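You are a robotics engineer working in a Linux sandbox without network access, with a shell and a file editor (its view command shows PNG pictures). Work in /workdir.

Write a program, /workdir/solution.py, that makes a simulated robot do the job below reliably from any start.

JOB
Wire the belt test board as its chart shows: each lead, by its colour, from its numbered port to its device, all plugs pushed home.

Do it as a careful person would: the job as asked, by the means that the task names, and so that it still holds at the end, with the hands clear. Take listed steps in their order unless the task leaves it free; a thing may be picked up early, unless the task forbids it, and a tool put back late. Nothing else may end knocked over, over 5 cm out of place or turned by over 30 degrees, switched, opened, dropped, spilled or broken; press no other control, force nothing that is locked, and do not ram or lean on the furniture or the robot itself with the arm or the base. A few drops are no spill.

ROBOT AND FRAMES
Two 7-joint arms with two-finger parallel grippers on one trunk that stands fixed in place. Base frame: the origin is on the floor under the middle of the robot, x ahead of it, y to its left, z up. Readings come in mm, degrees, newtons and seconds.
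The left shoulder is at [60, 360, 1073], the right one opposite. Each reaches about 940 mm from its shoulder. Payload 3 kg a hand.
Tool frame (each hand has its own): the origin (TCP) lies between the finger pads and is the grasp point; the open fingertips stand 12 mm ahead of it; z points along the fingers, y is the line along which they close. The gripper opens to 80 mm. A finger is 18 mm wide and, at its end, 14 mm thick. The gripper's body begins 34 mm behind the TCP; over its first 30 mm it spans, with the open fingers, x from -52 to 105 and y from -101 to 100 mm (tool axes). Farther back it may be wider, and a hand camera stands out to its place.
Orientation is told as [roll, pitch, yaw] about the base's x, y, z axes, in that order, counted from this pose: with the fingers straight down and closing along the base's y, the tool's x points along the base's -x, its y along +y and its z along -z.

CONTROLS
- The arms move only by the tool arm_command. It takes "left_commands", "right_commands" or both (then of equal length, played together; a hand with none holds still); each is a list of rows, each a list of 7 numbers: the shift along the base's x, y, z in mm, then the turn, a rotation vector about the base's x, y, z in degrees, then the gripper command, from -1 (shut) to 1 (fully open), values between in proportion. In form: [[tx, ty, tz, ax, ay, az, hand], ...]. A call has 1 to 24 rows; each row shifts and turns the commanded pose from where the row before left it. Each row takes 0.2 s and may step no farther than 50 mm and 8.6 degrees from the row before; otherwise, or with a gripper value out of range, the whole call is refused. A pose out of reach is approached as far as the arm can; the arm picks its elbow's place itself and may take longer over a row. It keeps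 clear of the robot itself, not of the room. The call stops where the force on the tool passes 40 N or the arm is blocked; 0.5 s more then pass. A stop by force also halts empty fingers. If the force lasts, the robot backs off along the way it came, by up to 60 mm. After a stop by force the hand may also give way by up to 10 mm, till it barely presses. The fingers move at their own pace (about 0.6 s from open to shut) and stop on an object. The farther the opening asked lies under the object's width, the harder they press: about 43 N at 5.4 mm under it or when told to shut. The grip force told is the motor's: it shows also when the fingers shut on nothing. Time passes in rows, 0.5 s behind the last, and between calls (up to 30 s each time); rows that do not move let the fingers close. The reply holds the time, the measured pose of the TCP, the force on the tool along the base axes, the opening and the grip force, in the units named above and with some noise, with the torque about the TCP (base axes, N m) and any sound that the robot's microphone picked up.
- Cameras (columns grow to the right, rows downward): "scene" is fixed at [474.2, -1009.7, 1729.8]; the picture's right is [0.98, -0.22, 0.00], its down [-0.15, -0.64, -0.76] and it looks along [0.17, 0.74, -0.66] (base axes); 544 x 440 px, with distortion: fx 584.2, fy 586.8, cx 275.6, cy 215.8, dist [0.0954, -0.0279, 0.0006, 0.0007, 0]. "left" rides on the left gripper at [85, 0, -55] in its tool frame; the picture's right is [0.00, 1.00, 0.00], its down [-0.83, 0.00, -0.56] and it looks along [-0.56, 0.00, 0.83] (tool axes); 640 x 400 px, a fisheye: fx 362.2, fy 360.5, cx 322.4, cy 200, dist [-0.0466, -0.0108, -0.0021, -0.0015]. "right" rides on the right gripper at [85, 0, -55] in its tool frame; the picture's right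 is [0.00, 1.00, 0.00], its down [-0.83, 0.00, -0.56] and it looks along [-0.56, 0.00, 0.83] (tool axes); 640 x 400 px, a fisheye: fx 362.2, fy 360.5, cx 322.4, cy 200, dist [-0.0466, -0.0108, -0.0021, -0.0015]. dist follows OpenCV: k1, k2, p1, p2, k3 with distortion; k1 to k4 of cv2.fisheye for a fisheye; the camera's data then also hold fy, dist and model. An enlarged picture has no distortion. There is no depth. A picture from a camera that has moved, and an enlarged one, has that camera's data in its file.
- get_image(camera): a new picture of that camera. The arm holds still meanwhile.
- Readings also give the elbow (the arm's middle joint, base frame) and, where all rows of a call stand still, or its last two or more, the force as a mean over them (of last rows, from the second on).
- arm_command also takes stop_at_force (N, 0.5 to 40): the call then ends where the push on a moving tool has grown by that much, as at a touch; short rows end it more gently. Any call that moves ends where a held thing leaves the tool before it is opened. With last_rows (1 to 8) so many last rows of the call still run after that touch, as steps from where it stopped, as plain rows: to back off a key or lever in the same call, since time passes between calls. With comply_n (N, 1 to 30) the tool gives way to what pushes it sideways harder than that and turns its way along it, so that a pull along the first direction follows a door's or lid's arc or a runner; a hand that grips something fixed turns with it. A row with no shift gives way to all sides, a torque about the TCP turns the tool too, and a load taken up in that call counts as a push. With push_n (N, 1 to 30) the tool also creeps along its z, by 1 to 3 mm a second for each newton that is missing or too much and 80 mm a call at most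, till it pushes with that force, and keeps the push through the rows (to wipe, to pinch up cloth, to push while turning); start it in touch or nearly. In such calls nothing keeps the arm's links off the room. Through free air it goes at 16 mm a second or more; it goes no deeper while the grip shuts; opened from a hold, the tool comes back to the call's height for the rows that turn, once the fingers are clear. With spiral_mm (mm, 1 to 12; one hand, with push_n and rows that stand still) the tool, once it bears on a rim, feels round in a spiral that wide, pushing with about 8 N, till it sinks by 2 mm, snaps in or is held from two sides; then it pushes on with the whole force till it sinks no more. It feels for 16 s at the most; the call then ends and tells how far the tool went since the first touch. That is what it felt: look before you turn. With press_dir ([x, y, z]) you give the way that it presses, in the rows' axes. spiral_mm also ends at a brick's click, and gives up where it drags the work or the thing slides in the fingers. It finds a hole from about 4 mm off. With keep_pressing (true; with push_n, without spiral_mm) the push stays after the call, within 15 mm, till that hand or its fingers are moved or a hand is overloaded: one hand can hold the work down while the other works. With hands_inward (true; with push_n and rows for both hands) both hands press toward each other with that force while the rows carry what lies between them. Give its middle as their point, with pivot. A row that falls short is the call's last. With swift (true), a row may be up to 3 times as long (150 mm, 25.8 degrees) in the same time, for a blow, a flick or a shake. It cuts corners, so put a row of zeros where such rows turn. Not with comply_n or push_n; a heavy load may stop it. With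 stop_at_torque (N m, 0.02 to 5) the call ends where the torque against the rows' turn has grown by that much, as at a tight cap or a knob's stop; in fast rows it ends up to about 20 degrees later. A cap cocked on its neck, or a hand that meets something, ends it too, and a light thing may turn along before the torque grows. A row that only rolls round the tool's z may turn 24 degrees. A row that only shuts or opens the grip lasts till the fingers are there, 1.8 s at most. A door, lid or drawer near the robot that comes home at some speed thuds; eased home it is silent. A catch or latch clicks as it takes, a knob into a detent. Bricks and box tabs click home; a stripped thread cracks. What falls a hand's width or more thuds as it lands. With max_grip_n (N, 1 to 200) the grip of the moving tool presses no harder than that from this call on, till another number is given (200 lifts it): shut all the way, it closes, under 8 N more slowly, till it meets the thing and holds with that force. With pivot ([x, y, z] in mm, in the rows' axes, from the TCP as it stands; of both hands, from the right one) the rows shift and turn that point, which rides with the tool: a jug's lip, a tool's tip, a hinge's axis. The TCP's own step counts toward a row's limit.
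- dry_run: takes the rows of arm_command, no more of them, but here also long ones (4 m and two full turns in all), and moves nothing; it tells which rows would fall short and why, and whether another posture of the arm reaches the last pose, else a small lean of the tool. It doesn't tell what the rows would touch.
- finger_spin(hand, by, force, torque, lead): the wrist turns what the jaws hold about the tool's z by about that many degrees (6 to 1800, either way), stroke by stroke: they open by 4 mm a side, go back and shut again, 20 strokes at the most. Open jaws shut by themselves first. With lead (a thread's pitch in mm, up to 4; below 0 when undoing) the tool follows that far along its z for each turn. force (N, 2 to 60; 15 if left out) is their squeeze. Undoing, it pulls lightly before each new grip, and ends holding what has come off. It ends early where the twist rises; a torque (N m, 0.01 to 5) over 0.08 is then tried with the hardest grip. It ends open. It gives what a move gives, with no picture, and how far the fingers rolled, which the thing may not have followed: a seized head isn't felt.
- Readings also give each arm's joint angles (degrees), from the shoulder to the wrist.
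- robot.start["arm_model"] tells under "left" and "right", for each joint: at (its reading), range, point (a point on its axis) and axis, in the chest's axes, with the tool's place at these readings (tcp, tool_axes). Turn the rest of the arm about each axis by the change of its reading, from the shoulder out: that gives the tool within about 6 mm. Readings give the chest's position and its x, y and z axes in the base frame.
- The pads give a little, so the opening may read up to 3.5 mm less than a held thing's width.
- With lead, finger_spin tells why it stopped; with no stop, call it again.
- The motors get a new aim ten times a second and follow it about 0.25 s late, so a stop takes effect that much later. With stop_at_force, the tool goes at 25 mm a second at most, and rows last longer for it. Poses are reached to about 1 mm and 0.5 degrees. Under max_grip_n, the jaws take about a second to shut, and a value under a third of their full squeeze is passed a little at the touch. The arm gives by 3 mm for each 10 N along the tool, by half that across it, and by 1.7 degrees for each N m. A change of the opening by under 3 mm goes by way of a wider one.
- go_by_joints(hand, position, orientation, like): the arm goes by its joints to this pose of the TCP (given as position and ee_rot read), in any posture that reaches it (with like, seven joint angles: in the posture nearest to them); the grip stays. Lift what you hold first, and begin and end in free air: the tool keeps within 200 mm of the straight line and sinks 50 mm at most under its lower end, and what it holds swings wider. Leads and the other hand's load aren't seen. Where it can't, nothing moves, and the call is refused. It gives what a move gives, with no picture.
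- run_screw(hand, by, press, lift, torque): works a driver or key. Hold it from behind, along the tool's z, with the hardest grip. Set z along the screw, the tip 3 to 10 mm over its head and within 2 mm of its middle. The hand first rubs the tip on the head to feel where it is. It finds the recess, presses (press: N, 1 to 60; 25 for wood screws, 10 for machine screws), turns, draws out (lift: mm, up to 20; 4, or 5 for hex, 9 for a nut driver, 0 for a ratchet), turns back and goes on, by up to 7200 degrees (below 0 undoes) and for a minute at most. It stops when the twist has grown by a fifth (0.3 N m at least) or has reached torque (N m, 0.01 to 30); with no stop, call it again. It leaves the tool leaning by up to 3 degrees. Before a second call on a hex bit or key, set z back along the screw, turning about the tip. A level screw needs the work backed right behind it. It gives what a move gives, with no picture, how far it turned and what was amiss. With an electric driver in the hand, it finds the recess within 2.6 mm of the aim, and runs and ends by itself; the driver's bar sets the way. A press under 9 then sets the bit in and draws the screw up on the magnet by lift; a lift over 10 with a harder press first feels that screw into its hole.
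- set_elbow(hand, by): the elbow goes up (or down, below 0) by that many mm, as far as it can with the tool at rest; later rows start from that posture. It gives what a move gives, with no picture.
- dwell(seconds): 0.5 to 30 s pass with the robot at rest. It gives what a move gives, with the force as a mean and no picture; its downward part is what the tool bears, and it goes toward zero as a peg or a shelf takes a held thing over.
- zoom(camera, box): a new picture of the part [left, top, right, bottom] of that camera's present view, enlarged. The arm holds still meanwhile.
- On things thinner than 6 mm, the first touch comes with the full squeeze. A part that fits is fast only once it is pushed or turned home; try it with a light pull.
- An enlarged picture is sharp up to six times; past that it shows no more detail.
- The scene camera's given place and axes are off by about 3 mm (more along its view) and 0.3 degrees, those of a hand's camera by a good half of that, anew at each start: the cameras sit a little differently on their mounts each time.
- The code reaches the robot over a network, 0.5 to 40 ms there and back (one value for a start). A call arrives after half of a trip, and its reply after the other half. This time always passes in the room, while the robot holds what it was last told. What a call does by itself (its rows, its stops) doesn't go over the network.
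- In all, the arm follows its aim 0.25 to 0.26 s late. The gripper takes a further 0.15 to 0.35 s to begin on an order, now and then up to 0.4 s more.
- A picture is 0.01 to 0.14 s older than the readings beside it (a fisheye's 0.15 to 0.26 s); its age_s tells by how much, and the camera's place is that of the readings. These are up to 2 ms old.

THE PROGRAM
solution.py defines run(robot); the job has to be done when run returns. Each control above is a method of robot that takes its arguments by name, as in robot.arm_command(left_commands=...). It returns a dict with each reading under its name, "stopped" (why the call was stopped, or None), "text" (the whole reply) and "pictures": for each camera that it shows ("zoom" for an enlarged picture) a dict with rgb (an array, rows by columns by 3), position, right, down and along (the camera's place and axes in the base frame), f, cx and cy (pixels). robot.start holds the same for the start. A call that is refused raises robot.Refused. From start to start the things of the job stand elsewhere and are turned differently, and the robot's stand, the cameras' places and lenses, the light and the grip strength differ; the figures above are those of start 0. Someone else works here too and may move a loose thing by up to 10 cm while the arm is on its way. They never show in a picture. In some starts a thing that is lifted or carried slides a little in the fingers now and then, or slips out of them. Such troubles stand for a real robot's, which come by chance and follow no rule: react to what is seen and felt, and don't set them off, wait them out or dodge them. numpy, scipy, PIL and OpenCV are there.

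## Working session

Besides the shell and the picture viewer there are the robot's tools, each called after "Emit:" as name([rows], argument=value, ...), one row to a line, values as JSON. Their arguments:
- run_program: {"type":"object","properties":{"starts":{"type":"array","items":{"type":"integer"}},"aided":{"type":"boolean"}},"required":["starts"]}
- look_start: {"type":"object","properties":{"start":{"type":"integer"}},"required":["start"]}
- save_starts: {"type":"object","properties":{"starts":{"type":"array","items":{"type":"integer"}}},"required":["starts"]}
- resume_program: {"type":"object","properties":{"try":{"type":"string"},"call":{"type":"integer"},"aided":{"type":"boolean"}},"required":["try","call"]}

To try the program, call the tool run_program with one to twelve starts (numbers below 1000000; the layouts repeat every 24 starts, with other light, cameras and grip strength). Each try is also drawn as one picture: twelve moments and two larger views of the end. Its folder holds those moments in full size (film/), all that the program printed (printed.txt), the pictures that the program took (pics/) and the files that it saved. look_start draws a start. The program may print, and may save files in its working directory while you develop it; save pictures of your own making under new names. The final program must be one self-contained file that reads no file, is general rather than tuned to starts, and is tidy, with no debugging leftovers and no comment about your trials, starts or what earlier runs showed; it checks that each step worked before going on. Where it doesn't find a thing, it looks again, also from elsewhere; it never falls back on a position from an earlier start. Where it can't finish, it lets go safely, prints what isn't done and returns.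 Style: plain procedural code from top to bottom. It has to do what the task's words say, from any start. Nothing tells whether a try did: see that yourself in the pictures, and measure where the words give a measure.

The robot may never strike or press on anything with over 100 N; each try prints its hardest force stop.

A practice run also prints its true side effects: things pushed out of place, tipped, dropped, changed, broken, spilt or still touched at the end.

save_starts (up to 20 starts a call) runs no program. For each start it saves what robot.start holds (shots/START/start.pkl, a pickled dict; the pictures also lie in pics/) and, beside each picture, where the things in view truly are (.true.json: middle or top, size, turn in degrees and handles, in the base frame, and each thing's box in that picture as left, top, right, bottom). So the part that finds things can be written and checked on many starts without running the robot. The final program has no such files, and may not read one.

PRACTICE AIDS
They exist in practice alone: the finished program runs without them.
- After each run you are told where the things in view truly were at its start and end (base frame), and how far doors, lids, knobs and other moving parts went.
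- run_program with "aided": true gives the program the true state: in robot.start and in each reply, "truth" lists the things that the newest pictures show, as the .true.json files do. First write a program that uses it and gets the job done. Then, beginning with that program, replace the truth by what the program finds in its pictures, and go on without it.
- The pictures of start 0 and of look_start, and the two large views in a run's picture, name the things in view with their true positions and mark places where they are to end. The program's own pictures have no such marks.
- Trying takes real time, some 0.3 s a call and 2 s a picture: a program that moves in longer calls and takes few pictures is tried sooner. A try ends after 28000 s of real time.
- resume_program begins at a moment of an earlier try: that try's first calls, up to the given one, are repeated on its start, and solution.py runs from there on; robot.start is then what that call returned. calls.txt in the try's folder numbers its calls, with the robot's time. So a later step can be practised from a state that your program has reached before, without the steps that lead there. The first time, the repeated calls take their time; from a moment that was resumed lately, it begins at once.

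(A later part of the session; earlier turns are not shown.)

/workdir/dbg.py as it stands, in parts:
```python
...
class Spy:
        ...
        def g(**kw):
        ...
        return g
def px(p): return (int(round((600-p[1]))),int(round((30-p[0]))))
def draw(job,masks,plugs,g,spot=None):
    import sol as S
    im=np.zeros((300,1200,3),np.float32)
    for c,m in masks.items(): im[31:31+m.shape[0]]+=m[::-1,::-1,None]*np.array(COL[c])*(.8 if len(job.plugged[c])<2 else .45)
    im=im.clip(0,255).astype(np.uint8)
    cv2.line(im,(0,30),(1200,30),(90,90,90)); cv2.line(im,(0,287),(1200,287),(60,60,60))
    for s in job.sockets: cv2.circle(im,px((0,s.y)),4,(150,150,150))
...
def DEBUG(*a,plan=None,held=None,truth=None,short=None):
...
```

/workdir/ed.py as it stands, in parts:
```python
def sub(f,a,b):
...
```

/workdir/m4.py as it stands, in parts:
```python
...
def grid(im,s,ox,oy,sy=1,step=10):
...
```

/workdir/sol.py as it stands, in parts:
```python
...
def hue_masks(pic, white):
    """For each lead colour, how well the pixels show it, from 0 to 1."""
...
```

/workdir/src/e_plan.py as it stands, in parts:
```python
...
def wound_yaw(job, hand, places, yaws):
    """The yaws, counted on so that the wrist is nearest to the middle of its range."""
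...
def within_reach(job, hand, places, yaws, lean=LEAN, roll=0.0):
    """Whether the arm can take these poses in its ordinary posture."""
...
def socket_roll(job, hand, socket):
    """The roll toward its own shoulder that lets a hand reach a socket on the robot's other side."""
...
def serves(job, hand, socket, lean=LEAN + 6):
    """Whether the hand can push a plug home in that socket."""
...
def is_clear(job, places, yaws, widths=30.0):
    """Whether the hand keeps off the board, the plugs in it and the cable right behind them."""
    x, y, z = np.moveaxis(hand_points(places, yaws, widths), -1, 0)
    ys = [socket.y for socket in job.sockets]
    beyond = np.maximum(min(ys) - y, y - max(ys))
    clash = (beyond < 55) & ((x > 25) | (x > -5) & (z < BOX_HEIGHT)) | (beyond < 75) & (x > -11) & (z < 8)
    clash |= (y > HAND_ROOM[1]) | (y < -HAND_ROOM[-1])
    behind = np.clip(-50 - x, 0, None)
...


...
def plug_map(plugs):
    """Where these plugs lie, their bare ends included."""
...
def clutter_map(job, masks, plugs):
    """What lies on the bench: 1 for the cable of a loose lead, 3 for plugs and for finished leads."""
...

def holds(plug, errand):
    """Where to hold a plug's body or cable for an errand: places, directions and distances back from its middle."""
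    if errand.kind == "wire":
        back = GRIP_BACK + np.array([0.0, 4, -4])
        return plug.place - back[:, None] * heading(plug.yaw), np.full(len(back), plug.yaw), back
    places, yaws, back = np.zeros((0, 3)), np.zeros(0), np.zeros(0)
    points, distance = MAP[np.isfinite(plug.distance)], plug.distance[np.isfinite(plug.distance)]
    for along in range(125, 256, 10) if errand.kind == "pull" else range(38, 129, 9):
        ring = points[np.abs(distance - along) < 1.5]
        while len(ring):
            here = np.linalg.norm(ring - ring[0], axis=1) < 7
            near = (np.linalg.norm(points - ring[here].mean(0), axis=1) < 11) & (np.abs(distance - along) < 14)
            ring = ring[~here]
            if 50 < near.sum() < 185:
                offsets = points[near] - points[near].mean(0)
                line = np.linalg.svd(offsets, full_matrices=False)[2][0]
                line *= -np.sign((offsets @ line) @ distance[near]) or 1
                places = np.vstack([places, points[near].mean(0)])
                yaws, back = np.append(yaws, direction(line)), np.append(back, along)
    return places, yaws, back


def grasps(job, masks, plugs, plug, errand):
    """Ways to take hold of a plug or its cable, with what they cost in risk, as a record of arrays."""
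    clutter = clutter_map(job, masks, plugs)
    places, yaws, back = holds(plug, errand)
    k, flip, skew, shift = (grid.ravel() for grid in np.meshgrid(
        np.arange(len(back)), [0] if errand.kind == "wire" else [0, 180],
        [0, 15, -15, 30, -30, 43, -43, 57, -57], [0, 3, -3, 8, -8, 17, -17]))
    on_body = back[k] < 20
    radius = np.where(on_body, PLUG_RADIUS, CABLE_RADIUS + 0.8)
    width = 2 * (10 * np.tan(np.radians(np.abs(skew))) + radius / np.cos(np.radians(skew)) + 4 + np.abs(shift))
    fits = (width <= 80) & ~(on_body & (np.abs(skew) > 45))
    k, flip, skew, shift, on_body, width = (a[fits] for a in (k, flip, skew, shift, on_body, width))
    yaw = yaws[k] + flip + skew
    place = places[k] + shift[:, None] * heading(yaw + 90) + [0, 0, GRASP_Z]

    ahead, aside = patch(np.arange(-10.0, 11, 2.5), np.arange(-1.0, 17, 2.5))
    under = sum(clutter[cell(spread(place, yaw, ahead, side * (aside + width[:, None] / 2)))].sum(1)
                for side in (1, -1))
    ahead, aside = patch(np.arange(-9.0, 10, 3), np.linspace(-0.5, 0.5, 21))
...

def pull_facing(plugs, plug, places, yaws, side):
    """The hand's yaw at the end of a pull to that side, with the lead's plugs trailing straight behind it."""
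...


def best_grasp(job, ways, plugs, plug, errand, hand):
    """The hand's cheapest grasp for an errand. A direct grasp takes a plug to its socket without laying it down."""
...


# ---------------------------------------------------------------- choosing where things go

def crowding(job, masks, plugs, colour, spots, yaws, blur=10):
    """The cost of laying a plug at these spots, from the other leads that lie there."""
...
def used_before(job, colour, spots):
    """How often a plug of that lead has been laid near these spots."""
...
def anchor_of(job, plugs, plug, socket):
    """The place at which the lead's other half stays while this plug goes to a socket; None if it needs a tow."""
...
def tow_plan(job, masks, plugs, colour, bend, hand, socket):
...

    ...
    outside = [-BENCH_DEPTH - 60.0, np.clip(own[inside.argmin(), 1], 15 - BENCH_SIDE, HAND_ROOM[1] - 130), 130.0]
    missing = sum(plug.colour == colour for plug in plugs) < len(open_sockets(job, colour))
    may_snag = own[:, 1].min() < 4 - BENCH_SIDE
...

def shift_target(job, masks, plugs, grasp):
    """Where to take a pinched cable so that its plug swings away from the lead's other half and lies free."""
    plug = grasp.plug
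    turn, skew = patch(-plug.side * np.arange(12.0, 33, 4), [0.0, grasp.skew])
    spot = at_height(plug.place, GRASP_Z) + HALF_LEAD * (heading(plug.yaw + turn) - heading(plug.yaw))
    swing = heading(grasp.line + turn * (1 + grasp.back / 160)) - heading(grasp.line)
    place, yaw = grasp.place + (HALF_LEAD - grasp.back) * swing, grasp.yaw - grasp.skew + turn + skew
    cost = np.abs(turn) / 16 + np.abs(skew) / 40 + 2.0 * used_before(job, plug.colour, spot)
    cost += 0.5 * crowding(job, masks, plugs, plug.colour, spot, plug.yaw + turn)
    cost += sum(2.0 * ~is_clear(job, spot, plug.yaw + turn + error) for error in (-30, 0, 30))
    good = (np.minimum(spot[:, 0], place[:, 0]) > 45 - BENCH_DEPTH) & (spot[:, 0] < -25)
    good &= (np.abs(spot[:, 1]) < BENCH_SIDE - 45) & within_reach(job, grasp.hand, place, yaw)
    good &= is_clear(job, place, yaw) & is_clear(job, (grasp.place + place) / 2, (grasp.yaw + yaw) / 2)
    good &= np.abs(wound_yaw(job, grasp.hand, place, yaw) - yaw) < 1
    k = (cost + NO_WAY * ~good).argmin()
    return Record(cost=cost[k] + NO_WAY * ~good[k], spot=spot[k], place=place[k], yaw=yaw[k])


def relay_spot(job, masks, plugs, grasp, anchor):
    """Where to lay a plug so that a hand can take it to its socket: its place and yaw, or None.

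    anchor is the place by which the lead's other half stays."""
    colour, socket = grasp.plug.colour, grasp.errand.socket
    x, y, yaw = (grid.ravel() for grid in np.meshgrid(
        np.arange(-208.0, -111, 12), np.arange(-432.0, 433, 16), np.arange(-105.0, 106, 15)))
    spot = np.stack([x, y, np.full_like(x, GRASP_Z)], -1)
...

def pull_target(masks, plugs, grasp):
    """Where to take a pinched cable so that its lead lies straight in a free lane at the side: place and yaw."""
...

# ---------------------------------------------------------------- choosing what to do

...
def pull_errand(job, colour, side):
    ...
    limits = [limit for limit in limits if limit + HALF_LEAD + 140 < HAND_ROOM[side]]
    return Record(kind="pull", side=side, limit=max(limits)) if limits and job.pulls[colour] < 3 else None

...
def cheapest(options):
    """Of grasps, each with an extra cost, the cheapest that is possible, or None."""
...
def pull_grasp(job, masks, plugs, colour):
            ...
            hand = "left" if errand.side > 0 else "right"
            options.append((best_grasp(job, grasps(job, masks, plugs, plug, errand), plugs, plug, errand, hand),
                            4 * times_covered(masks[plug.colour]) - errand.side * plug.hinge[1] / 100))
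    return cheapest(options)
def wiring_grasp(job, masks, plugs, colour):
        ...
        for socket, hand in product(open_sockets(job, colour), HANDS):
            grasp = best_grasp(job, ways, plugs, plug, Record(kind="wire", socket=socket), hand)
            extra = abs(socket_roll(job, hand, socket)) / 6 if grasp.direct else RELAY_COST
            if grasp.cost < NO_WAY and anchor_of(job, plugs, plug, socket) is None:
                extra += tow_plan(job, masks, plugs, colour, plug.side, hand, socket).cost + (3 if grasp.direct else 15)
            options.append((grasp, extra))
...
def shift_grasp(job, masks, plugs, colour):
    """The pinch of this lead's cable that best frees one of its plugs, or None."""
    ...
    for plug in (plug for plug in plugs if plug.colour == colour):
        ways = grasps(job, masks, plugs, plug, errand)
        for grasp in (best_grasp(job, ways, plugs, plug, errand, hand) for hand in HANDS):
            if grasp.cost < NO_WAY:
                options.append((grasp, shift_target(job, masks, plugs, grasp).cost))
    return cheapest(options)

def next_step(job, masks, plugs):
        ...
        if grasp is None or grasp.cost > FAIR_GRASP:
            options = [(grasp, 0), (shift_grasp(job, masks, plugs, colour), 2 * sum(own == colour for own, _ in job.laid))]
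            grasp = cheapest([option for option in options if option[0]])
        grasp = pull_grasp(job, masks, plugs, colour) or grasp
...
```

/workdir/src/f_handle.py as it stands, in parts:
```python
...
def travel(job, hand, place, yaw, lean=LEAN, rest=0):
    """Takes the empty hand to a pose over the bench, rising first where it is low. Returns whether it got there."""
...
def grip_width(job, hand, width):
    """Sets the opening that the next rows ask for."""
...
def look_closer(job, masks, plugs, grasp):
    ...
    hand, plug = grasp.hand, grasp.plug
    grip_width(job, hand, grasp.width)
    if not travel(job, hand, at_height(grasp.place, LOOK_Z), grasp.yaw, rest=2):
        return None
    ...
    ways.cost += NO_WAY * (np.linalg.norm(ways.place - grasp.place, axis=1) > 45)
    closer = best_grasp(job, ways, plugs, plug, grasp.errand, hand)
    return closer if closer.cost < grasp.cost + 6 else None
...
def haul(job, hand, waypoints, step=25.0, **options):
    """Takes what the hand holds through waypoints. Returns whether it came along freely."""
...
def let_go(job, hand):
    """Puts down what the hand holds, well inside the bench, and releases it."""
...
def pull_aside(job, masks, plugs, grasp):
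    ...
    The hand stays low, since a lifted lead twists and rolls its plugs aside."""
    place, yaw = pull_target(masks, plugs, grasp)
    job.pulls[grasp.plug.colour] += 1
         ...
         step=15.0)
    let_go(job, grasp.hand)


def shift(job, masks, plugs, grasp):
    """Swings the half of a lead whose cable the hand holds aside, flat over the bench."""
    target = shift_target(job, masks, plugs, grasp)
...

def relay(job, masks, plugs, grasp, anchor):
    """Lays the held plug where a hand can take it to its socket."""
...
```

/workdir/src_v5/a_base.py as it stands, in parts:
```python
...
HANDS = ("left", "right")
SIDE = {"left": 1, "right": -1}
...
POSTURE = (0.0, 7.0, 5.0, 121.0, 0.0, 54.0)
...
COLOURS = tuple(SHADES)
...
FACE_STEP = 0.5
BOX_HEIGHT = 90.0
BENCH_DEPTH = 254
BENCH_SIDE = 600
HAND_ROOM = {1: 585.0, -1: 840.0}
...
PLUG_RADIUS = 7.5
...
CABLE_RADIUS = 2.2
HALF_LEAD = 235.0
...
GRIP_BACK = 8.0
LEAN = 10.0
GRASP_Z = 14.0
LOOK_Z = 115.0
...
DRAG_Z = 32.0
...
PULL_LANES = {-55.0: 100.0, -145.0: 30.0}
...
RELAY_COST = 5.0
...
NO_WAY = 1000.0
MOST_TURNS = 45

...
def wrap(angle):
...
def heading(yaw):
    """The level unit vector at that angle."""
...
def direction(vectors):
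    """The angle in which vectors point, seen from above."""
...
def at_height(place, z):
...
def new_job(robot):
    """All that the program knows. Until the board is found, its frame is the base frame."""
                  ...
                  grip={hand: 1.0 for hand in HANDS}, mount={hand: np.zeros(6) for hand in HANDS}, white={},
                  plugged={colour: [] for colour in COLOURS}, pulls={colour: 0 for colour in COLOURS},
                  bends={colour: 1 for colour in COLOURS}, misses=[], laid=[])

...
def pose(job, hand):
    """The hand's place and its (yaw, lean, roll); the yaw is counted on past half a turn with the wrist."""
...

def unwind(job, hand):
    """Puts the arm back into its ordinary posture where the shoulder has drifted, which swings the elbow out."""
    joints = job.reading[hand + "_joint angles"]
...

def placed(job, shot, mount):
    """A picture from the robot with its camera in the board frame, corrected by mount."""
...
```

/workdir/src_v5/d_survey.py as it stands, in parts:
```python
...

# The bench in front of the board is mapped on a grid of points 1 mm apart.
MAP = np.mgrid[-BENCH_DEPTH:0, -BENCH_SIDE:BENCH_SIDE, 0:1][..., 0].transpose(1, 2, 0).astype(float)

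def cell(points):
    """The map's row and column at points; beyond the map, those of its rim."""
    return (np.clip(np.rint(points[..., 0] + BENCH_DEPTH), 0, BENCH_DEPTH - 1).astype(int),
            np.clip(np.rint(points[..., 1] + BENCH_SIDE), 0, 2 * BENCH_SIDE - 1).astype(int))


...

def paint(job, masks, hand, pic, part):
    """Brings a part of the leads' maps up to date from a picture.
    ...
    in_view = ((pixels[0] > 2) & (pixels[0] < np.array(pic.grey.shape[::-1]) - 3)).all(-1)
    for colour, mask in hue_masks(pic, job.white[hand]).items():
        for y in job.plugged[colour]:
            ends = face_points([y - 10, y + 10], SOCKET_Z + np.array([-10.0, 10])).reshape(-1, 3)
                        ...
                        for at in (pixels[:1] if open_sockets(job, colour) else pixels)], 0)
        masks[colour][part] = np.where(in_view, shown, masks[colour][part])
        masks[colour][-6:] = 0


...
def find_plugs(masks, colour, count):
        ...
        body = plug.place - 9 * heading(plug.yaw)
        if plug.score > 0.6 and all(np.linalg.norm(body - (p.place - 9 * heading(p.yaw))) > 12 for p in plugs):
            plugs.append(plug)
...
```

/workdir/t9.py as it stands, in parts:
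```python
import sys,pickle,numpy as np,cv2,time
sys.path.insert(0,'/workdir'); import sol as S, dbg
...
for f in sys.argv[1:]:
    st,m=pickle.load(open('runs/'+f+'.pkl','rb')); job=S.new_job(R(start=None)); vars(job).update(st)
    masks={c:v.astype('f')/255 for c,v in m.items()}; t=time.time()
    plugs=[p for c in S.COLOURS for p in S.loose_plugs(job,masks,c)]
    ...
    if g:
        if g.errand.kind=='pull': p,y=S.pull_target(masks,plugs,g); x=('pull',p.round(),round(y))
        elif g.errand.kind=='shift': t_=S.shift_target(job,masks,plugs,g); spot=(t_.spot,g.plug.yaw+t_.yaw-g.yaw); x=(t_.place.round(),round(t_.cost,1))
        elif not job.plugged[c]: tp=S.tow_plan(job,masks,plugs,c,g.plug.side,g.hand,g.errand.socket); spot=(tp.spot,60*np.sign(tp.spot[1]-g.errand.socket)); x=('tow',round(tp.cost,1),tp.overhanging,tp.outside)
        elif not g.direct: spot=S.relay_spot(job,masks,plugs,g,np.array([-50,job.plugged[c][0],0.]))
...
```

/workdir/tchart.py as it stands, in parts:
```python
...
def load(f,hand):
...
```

View /workdir/v/b.png

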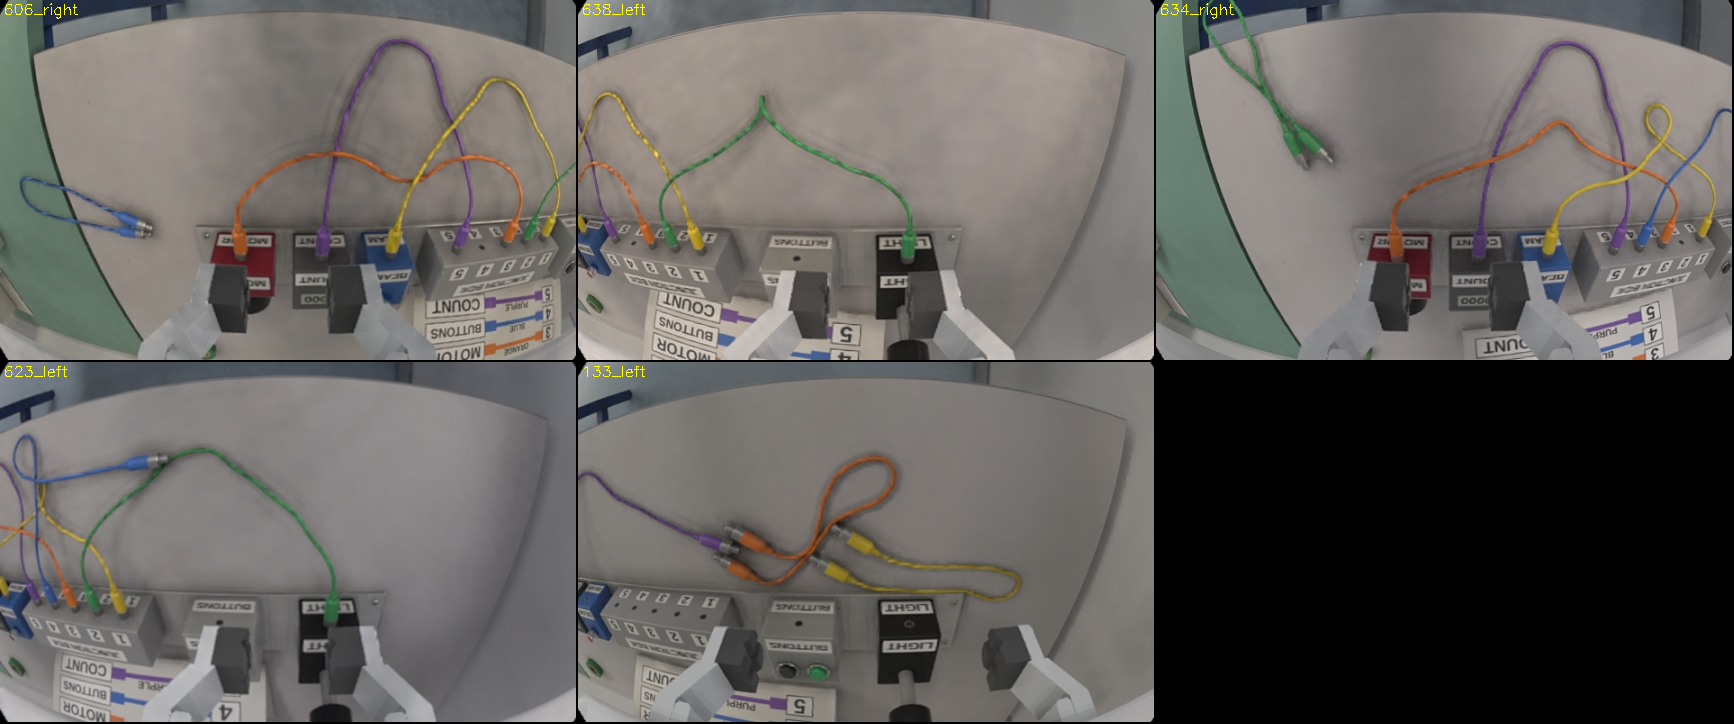

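```bash
cd /workdir && cp -r src src_v5b && python3 - <<'EOF'
from ed import *
# --- map reaches past the board's ends
sub('d_survey.py','''# The bench in front of the board is mapped on a grid of points 1 mm apart.
MAP = np.mgrid[-BENCH_DEPTH:0, -BENCH_SIDE:BENCH_SIDE, 0:1]''','''# The bench before and beside the board is mapped on a grid of points 1 mm apart.
MAP = np.mgrid[-BENCH_DEPTH:50, -BENCH_SIDE:BENCH_SIDE, 0:1]''')
sub('d_survey.py','''    return (np.clip(np.rint(points[..., 0] + BENCH_DEPTH), 0, BENCH_DEPTH - 1).astype(int),
            np.clip(np.rint(points[..., 1] + BENCH_SIDE), 0, 2 * BENCH_SIDE - 1).astype(int))
''','''    return tuple(np.clip(np.rint(points[..., k] - MAP[0, 0, k]), 0, MAP.shape[k] - 1).astype(int) for k in (0, 1))
''')
sub('d_survey.py','''def paint(job''','''def past_sockets(job, y):
    """How far y lies beyond the outermost sockets."""
    ys = [socket.y for socket in job.sockets]
    return np.maximum(min(ys) - y, y - max(ys))


def paint(job''')
sub('d_survey.py','''    for colour, mask in hue_masks(pic, job.white[hand]).items():
        for y in job.plugged[colour]:''','''    on_board = (points[:, 0] >= -6) & (past_sockets(job, points[:, 1]) < PLATE_RIM)
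    for colour, mask in hue_masks(pic, job.white[hand]).items():
        for y in job.plugged[colour]:''')
sub('d_survey.py','''        masks[colour][part] = np.where(in_view, shown, masks[colour][part])
        masks[colour][-6:] = 0
''','''        masks[colour][part] = np.where(in_view, shown, masks[colour][part]) * ~on_board
''')
sub('e_plan.py','''    ys = [socket.y for socket in job.sockets]
    beyond = np.maximum(min(ys) - y, y - max(ys))
    clash = (beyond < 55) & ((x > 25) | (x > -5) & (z < BOX_HEIGHT)) | (beyond < 75) & (x > -11) & (z < 8)
''','''    beyond = past_sockets(job, y)
    clash = (beyond < 55) & ((x > 25) | (x > -5) & (z < BOX_HEIGHT)) | (beyond < PLATE_RIM) & (x > -11) & (z < 8)
''')
sub('a_base.py','''BOX_HEIGHT = 90.0
''','''BOX_HEIGHT = 90.0
PLATE_RIM = 75.0
''')
sub('a_base.py','MOST_TURNS = 45','MOST_TURNS = 70')
# --- doubtful plugs
sub('d_survey.py','if plug.score > 0.6 and all(','if plug.score > 0.5 and all(')
sub('e_plan.py','''    missing = sum(plug.colour == colour for plug in plugs) <''','''    missing = sum(plug.colour == colour and plug.score > 0.6 for plug in plugs) <''')
# --- holds and grasps
between('e_plan.py','def holds(plug','def pull_facing','''def holds(plug, errand):
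    """Where to hold a plug's body or cable for an errand: places, directions, distances back from its middle, doubts.

    The doubt is high where the plug is unclear, or where the cable may be two strands."""
    if errand.kind == "wire":
        back = GRIP_BACK + np.array([0.0, 4, -4])
        doubt = 70 * max(0.75 - plug.score, 0)
        return plug.place - back[:, None] * heading(plug.yaw), np.full(3, plug.yaw), back, np.full(3, doubt)
    found = np.zeros((0, 6))
    points, distance = MAP[np.isfinite(plug.distance)], plug.distance[np.isfinite(plug.distance)]
    for along in range(125, 256, 10) if errand.kind == "pull" else range(38, 147, 9):
        ring = points[np.abs(distance - along) < 1.5]
        while len(ring):
            here = np.linalg.norm(ring - ring[0], axis=1) < 7
            away = np.linalg.norm(points - ring[here].mean(0), axis=1)
            near = (away < 11) & (np.abs(distance - along) < 14)
            ring = ring[~here]
            if 50 < near.sum() < 185:
                offsets = points[near] - points[near].mean(0)
                line = np.linalg.svd(offsets, full_matrices=False)[2][0]
                line *= -np.sign((offsets @ line) @ distance[near]) or 1
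                bulk = ((away < 20) & (distance > 22)).sum()
                found = np.vstack([found, [*points[near].mean(0), direction(line), along, bulk]])
    doubt = 8 * np.clip(found[:, 5] / np.percentile([*found[:, 5], 260], 25) - 1.2, 0, None)
    return found[:, :3], found[:, 3], found[:, 4], doubt


def grasps(job, masks, plugs, plug, errand):
    """Ways to take hold of a plug or its cable, with what they cost in risk, as a record of arrays."""
    clutter = clutter_map(job, masks, plugs)
    places, lines, back, doubt = holds(plug, errand)
    on_body = errand.kind == "wire"
    k, flip, skew, shift = (grid.ravel() for grid in np.meshgrid(
        np.arange(len(back)), [0] if on_body else [0, 180],
        [0, 15, -15, 30, -30, 43, -43] + [57, -57] * (not on_body), [0, 3, -3, 8, -8, 17, -17]))
    radius = PLUG_RADIUS if on_body else CABLE_RADIUS + 0.8
    width = 2 * (10 * np.tan(np.radians(np.abs(skew))) + radius / np.cos(np.radians(skew)) + 4 + np.abs(shift))
    k, flip, skew, shift, width = (a[width <= 80] for a in (k, flip, skew, shift, width))
    yaw = lines[k] + flip + skew
    place = places[k] + shift[:, None] * heading(yaw + 90) + [0, 0, GRASP_Z]

    ahead, aside = patch(np.arange(-10.0, 11, 2.5), np.arange(-1.0, 17, 2.5))
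    under = sum(clutter[cell(spread(place, yaw, ahead, side * (aside + width[:, None] / 2)))].sum(1)
                for side in (1, -1))
    ahead, aside = patch(np.arange(-9.0, 10, 3), np.linspace(-0.5, 0.5, 21))
    points = spread(place, yaw, ahead, aside * width[:, None])
    between = cell(points)
    own = np.abs(ndimage.minimum_filter(plug.distance, 5)[between] - back[k, None]) < 25 + np.abs(skew[:, None]) / 2
    own &= np.abs(((points - places[k, None]) * heading(lines[k, None] + 90)).sum(-1)) < radius + 5
    own |= on_body & ndimage.maximum_filter(plug_map([plug]), 3)[between]
    own &= ~plug_map([other for other in plugs if other is not plug])[between]
    caught = (clutter[between] * ~own).sum(1) * width / 40
    cost = doubt[k] + 0.22 * under + 0.6 * caught + (skew / 25) ** 2 + np.abs(shift) / 9
    cost += np.clip(-place[:, 0] - (BENCH_DEPTH - 15), 0, None) / (1 if on_body else 12)
    cost += NO_WAY * ~is_clear(job, place, yaw, width)
    for miss in job.misses:
        if miss.plug.colour == plug.colour:
            apart = np.linalg.norm(place - miss.place, axis=1)
            cost += 2.0 * ((np.abs(wrap(yaw - miss.yaw)) < 25) & (apart < 14))
            cost += 2.5 * ((apart < 35) & (on_body == miss.on_body))
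    return Record(place=place, yaw=yaw, flip=flip, skew=skew, width=width, back=back[k], cost=cost)


''')
between('e_plan.py','def best_grasp','# ---------------------------------------------------------------- choosing where','''def best_grasp(job, masks, plugs, plug, ways, errand, hand):
    """The hand's cheapest grasp for an errand. A direct grasp takes a plug to its socket without laying it down."""
    yaw = wound_yaw(job, hand, ways.place, ways.yaw)
    line = yaw - ways.flip - ways.skew
    cost = ways.cost + NO_WAY * ~within_reach(job, hand, ways.place, yaw)
    if errand.kind == "pull":
        facing = pull_facing(plugs, plug, ways.place, yaw, errand.side)
        cost += np.abs(ways.back - HALF_LEAD) / 30 + np.clip(np.abs(facing) - 95, 0, None) / 5
        cost += np.abs(facing - ways.skew) / 30
    elif errand.kind == "shift":
        cost += ways.back / 60 + ways.flip / 180 + np.abs(wrap(line - plug.yaw)) / 25
    else:
        cost += np.abs(ways.back - GRIP_BACK) / 5 + np.clip(np.abs(yaw) - 110, 0, None) / 40
    options = []
    for back in np.unique(ways.back[cost < NO_WAY]):
        k = np.where(ways.back == back, cost, np.inf).argmin()
        grasp = Record(cost=cost[k], plug=plug, errand=errand, hand=hand, on_body=errand.kind == "wire",
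                       direct=errand.kind == "wire" and serves(job, hand, errand.socket), place=ways.place[k],
                       yaw=yaw[k], line=line[k], skew=ways.skew[k], width=ways.width[k], back=back)
        if errand.kind == "shift":
            grasp.target = shift_target(job, masks, plugs, grasp)
            grasp.cost += grasp.target.cost
        options.append((grasp, 0))
    return cheapest(options) or Record(cost=NO_WAY)


''')
between('e_plan.py','def shift_target','def relay_spot','''def shift_target(job, masks, plugs, grasp):
    """Where to take a pinched cable so that its plug swings away from the lead's other plug and lies free."""
    plug, hand = grasp.plug, grasp.hand
    turn, skew = patch(np.outer([1, -1], np.arange(8.0, 33, 4)), [grasp.skew, 0, 25, -25, 45, -45])
    spot = at_height(plug.place, GRASP_Z) + HALF_LEAD * (heading(plug.yaw + turn) - heading(plug.yaw))
    swing = heading(grasp.line + turn * (1 + grasp.back / 160)) - heading(grasp.line)
    place, yaw = grasp.place + (HALF_LEAD - grasp.back) * swing, grasp.yaw - grasp.skew + turn + skew
    mate = next((other.place for other in plugs if other.colour == plug.colour and other is not plug),
                plug.place + 30 * plug.side * heading(plug.yaw + 90))
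    across = turn * ((mate - plug.place) @ heading(plug.yaw + 90)) > 0
    cost = np.abs(np.abs(turn) - 12) / 16 + np.abs(skew) / 40 + 4.0 * across
    cost += np.clip(60 - np.linalg.norm((spot - mate)[:, :2], axis=1), 0, None) / 6
    cost += 0.5 * crowding(job, masks, plugs, plug.colour, spot, plug.yaw + turn)
    cost += sum(1.5 * ~is_clear(job, spot, plug.yaw + turn + error) for error in (-30, 0, 30))
    cost += 2.0 * used_before(job, plug.colour, spot)
    good = (np.minimum(spot[:, 0], place[:, 0]) > 45 - BENCH_DEPTH) & (spot[:, 0] < -25)
    good &= (np.abs(spot[:, 1]) < BENCH_SIDE - 45) & within_reach(job, hand, place, yaw)
    good &= is_clear(job, place, yaw) & is_clear(job, (grasp.place + place) / 2, (grasp.yaw + yaw) / 2)
    good &= np.abs(wound_yaw(job, hand, place, yaw) - yaw) < 1
    cost += NO_WAY * ~good
    k = cost.argmin()
    return Record(cost=cost[k], spot=spot[k], place=place[k], yaw=yaw[k], lift=16.0 + 20 * across[k])


''')
sub('e_plan.py','''            options.append((best_grasp(job, grasps(job, masks, plugs, plug, errand), plugs, plug, errand, hand),
''','''            ways = grasps(job, masks, plugs, plug, errand)
            options.append((best_grasp(job, masks, plugs, plug, ways, errand, hand),
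''')
sub('e_plan.py','''best_grasp(job, ways, plugs, plug, Record(kind="wire", socket=socket), hand)
            extra = abs(socket_roll(job, hand, socket)) / 6 if grasp.direct else RELAY_COST
            if grasp.cost < NO_WAY and anchor_of(job, plugs, plug, socket) is None:
''','''best_grasp(job, masks, plugs, plug, ways, Record(kind="wire", socket=socket), hand)
            if grasp.cost >= NO_WAY:
                continue
            extra = abs(socket_roll(job, hand, socket)) / 6 if grasp.direct else RELAY_COST
            if anchor_of(job, plugs, plug, socket) is None:
''')
sub('e_plan.py','''        for grasp in (best_grasp(job, ways, plugs, plug, errand, hand) for hand in HANDS):
            if grasp.cost < NO_WAY:
                options.append((grasp, shift_target(job, masks, plugs, grasp).cost))
''','''        options += [(best_grasp(job, masks, plugs, plug, ways, errand, hand), 0) for hand in HANDS]
''')
sub('e_plan.py','''            options = [(grasp, 0), (shift_grasp(job, masks, plugs, colour), 2 * sum(own == colour for own, _ in job.laid))]
''','''            options = [(grasp, 0), (shift_grasp(job, masks, plugs, colour), 1.5 * job.shifts[colour] - 2)]
''')
sub('f_handle.py','closer = best_grasp(job, ways, plugs, plug, grasp.errand, hand)','closer = best_grasp(job, masks, plugs, plug, ways, grasp.errand, hand)')
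between('f_handle.py','def shift(job','def relay(','''def shift(job, grasp):
    """Swings the half of a lead whose cable the hand holds aside, flat over the bench."""
    target, lift = grasp.target, [0, 0, grasp.target.lift]
    DEBUG("shift", target.spot.round(), target.place.round(), round(target.cost, 1))
    job.shifts[grasp.plug.colour] += 1
    job.laid.append((grasp.plug.colour, target.spot))
    haul(job, grasp.hand, [(grasp.place + lift, grasp.yaw, LEAN), (target.place + lift, target.yaw, LEAN)], step=10.0)
    let_go(job, grasp.hand)


''')
sub('f_handle.py','shift(job, masks, plugs, grasp)\n','shift(job, grasp)\n') if False else None
sub('g_run.py','        shift(job, masks, plugs, grasp)\n','        shift(job, grasp)\n')
# --- lanes
sub('a_base.py','''pulls={colour: 0 for colour in COLOURS},
                  bends={colour: 1 for colour in COLOURS}, misses=[], laid=[])''','''lanes={colour: [] for colour in COLOURS},
                  shifts={colour: 0 for colour in COLOURS}, bends={colour: 1 for colour in COLOURS},
                  misses=[], laid=[])''')
between('e_plan.py','def pull_target','# ---------------------------------------------------------------- choosing what','''def pull_target(job, masks, plugs, grasp):
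    """Where to take a pinched cable so that its lead lies straight in a free lane at the side: lane, place, yaw."""
    plug, side = grasp.plug, grasp.errand.side
    own = np.array([other.place for other in plugs if other.colour == plug.colour])
    others = all_but(masks, plug.colour) * (side * MAP[..., 1] > grasp.errand.limit - 30)
    taken = [job.lanes[colour][-1:] for colour in COLOURS if colour != plug.colour and not job.plugged[colour]]
    lane = min(PULL_LANES, key=lambda x: (others * np.exp(-((MAP[..., 0] - x) / 45) ** 2)).sum() / 6
               + abs(x - own[:, 0].mean()) + 300 * taken.count([x]))
    length = np.linalg.norm(own - grasp.place, axis=1).max()
    out = min(grasp.errand.limit + PULL_LANES[lane] + length, HAND_ROOM[side] - 110)
    aside = np.clip(plug.place[0] - own[:, 0].mean(), -22, 22) * (grasp.back < HALF_LEAD - 25)
    return lane, np.array([lane + aside, side * out, DRAG_Z]), pull_facing(plugs, plug, grasp.place, grasp.yaw, side)


''')
sub('e_plan.py','if limits and job.pulls[colour] < 3 else None','if limits and len(job.lanes[colour]) < 3 else None')
between('f_handle.py','''    place, yaw = pull_target(masks''','''    let_go(job, grasp.hand)''','''    lane, place, yaw = pull_target(job, masks, plugs, grasp)
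    job.lanes[grasp.plug.colour].append(lane)
    up = at_height(grasp.place, DRAG_Z)
    inward = np.clip(min(PULL_LANES) - up[0], 0, None) * np.array([1.0, grasp.errand.side, 0])
    haul(job, grasp.hand, [(up, grasp.yaw, LEAN), (up + inward, grasp.yaw, LEAN), (place, yaw, LEAN)], step=15.0)
''')
# --- elbow
between('a_base.py','def unwind','def placed','''def take_posture(job, hand, yaw):
    """Turns the hand to a yaw on the spot, by the joints, and leaves the arm in its ordinary posture.

    Left to itself, the arm shares a turn among its joints and swings its elbow out."""
    now_yaw, lean, roll = pose(job, hand)[1]
    joints = job.reading[hand + "_joint angles"]
    turn = Rotation.from_euler("yxz", [-lean, roll, yaw + job.board_yaw], degrees=True)
    try:
        job.reading = job.robot.go_by_joints(hand=hand, position=list(job.reading[hand + "_position"]),
                                             orientation=turn.as_euler("xyz", degrees=True).tolist(),
                                             like=[*POSTURE, float(joints[6] + SIDE[hand] * (yaw - now_yaw))])
        DEBUG("unwind", hand, np.round(joints), np.round(job.reading[hand + "_joint angles"]), job.reading["stopped"])
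    except job.robot.Refused as refusal:
        print("The arm keeps its posture:", refusal)


''')
sub('d_survey.py','''        unwind(job, hand)
''','''        if abs(job.reading[hand + "_joint angles"][2]) > 45:
            take_posture(job, hand, 0.0)
''')
sub('f_handle.py','''    grip_width(job, hand, grasp.width)
    if not travel(job, hand, at_height(grasp.place, LOOK_Z), grasp.yaw, rest=2):''','''    if SIDE[hand] * grasp.yaw < -30 and pose(job, hand)[0][2] > 200:
        take_posture(job, hand, 0.7 * grasp.yaw)
    grip_width(job, hand, grasp.width)
    if not travel(job, hand, at_height(grasp.place, LOOK_Z), grasp.yaw, rest=2):''')
# dev tools
s=open('dbg.py').read()
s=s.replace("int(round((30-p[0])))","int(round((50-p[0])))").replace("im=np.zeros((300,1200,3),np.float32)","im=np.zeros((320,1200,3),np.float32)").replace("im[31:31+m.shape[0]]+=","im[305-m.shape[0]:305]+=").replace("(0,30),(1200,30)","(0,50),(1200,50)").replace("(0,287),(1200,287)","(0,307),(1200,307)")
s=s.replace("def px(p)","""def load(f):
    import sol as S
    from types import SimpleNamespace as R
    st,m=pickle.load(open(f,'rb')); job=S.new_job(R(start=None)); vars(job).update(st)
    if 'pulls' in st: job.lanes={c:[0.]*n for c,n in st['pulls'].items()}
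    masks={c:np.pad(v.astype('f')/255,((0,S.MAP.shape[0]-v.shape[0]),(0,0))) for c,v in m.items()}
    return job,masks
def px(p)""")
open('dbg.py','w').write(s)
s=open('t9.py').read()
s=s.replace("""    st,m=pickle.load(open('runs/'+f+'.pkl','rb')); job=S.new_job(R(start=None)); vars(job).update(st)
    masks={c:v.astype('f')/255 for c,v in m.items()}; t=time.time()""","""    job,masks=dbg.load('runs/'+f+'.pkl'); t=time.time()
    if os.environ.get('NOMISS'): job.misses=[]""").replace("import sys,","import os,sys,")
s=s.replace("p,y=S.pull_target(masks,plugs,g)","_,p,y=S.pull_target(job,masks,plugs,g)").replace("t_=S.shift_target(job,masks,plugs,g)","t_=g.target").replace("x=(t_.place.round(),round(t_.cost,1))","x=(t_.place.round(),round(t_.yaw),round(t_.cost,1),t_.lift)").replace(",tp.overhanging,tp.outside)",",tp.overhanging)")
open('t9.py','w').write(s)
EOF
./build.sh; NOMISS=1 python3 t9.py 026_start45/plan{02,25,26,28,29,30,36} 026_start31/plan{14,15,16,17} 026_start41/plan{14,21} 026_start47/plan{11,20} 025_start36/plan08 026_start28/plan{08,13}
```

```text
start45/plan02 0 g R green>pull - c4.2 yaw -80 s-1 w14 b185 at -80,-469 pull [ -77. -683.   32.] -76 4.9s
start45/plan25 0 g R green>shift - c5.9 yaw 76 s1 w26 b101 at -209,-509 spot -103,-506,-23 [-183. -546.   14.] 34 0.0 16.0 2.4s
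start45/plan26 0 g R green>shift - c3.7 yaw 13 s-1 w14 b74 at -170,-521 spot -122,-446,38 [-189. -476.   14.] 26 0.0 16.0 2.1s
start45/plan28 0 g R green>shift - c4.2 yaw 45 s1 w14 b110 at -241,-467 spot -127,-530,-9 [-205. -575.   14.] 14 1.2 16.0 2.3s
start45/plan29 0 g R green>shift - c7.1 yaw 2 s-1 w14 b65 at -171,-550 spot -111,-490,12 [-188. -486.   14.] 19 2.2 16.0 2.0s
start45/plan30 0 g R green>shift - c8.5 yaw 4 s-1 w14 b65 at -170,-551 spot -110,-491,12 [-188. -488.   14.] 21 2.2 16.0 1.9s
start45/plan36 0 g R green>shift - c7.9 yaw 4 s-1 w14 b56 at -160,-552 spot -109,-479,13 [-187. -473.   14.] 25 2.5 16.0 2.0s
start31/plan14 -50 b R blue>shift - c6.6 yaw 87 s-1 w14 b92 at -65,-591 spot -116,-515,110 [-112. -598.   14.] 100 0.0 16.0 1.9s
start31/plan15 -50 b R blue>-42 direct c0.1 yaw 102 s1 w23 b8 at -107,-528 spot -155,-382,-60 tow 2.0 True 1.1s
start31/plan16 -50 b R blue>-42 direct c0.1 yaw 103 s1 w23 b8 at -107,-527 spot -155,-382,-60 tow 2.0 True 1.0s
start31/plan17 -50 b R blue>shift - c5.1 yaw 91 s1 w14 b38 at -186,-22 spot -138,8,33 [-136.  -28.   14.] 34 4.4 16.0 3.2s
start41/plan14 -1 o L orange>shift - c4.3 yaw -67 s1 w14 b146 at -122,283 spot -120,174,-126 [-157.  276.   14.] -79 0.0 16.0 4.8s
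start41/plan21 -1 y L yellow>shift - c4.2 yaw -74 s1 w19 b119 at -47,390 spot -121,305,-137 [-89. 398.  14.] -86 0.4 16.0 2.2s
start47/plan11 -50 y L yellow>shift - c4.7 yaw -73 s1 w26 b146 at -65,387 spot -135,259,-117 [-97. 403.  14.] -86 0.8 16.0 3.1s
start47/plan20 -50 g R green>shift - c1.1 yaw 98 s1 w14 b65 at -175,-486 spot -135,-418,86 [-125. -486.   14.] 87 0.0 16.0 2.5s
start36/plan08 1 y L yellow>shift - c4.9 yaw 33 s1 w34 b47 at -72,224 spot -131,195,-75 [-120.  243.   14.] 64 0.0 16.0 3.5s
start28/plan08 0 y L yellow>shift - c3.3 yaw 27 s1 w26 b38 at -67,238 spot -127,238,-107 [-107.  271.   14.] 46 0.0 16.0 3.3s
start28/plan13 0 o L orange>shift - c1.3 yaw -115 s-1 w14 b65 at -185,258 spot -170,177,-104 [-138.  244.   14.] -103 0.0 16.0 5.0s
```

View /workdir/v/a.png

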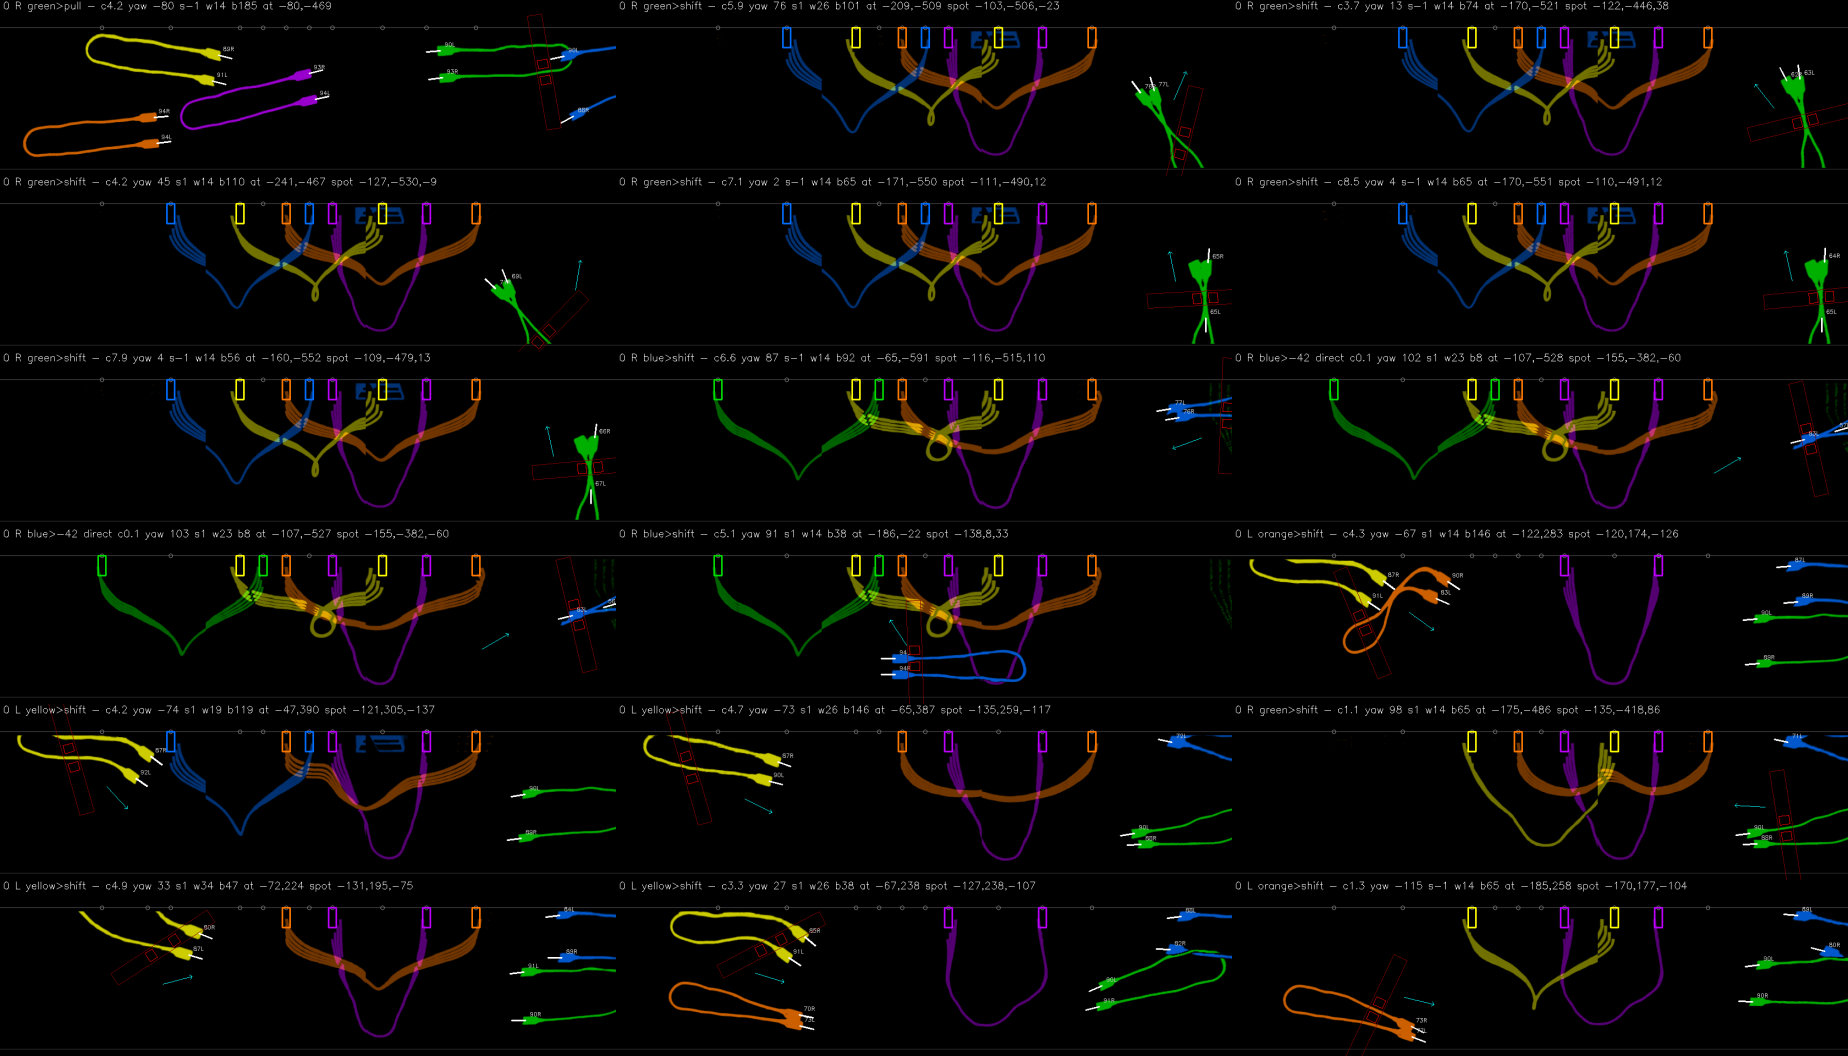

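```bash
cd /workdir && ls && wc -l src/* && cat mk.sh build.sh
```

```text
L.sh
__pycache__
at.py
build.sh
dbg.py
dev.py
ed.py
ex
exp.sh
lay.py
lay2.py
lg.py
m1.py
m2.py
m3.py
m4.py
m5.py
mk.sh
mont.py
ms.py
multi.py
pics
pl.py
runs
sheet.py
shots
sol.py
solution.py
src
src_v1
src_v2
src_v3
src_v4
src_v5
src_v5b
start0
t1.py
t10.py
t11.py
t2.py
t3.py
t4.py
t5.py
t6.py
t7.py
t8.py
t9.py
tchart.py
tfit.py
tl.py
tl2.py
tr.py
v
  279 src/a_base.py
   66 src/b_board.py
  180 src/c_calib.py
  229 src/d_survey.py
  397 src/e_plan.py
  258 src/f_handle.py
   94 src/g_run.py
 1503 total
#!/bin/bash
# mk.sh [resume.pkl [step]]
cd /workdir; ./build.sh; (echo "import sys; sys.path.insert(0,'/workdir')"; cat sol.py; cat <<EOF


import dbg, pickle, traceback
_run = run
RESUME = "$1"
MOST_TURNS = ${TURNS:-28}
def run(robot):
    try:
        return run2(robot)
    except Exception as e:
        DEBUG("CRASH", traceback.format_exc())
        print("CRASH", repr(e)[:100])
def run2(robot):
    robot = dbg.Spy(robot)
    if not RESUME:
        return _run(robot)
    job = new_job(robot)
    state = pickle.load(open('/workdir/' + RESUME, 'rb'))[0]
    state.pop('reading', None)
    vars(job).update(state)
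    ${2:-pass}
    try:
        wire(job)
    except GiveUp as e:
        print(e)
    for hand in HANDS:
        let_go(job, hand); park(job, hand)
    DEBUG("end", job.reading["t"])
EOF
) > solution.py
#!/bin/bash
cd /workdir; cat src/*.py > sol.py
```

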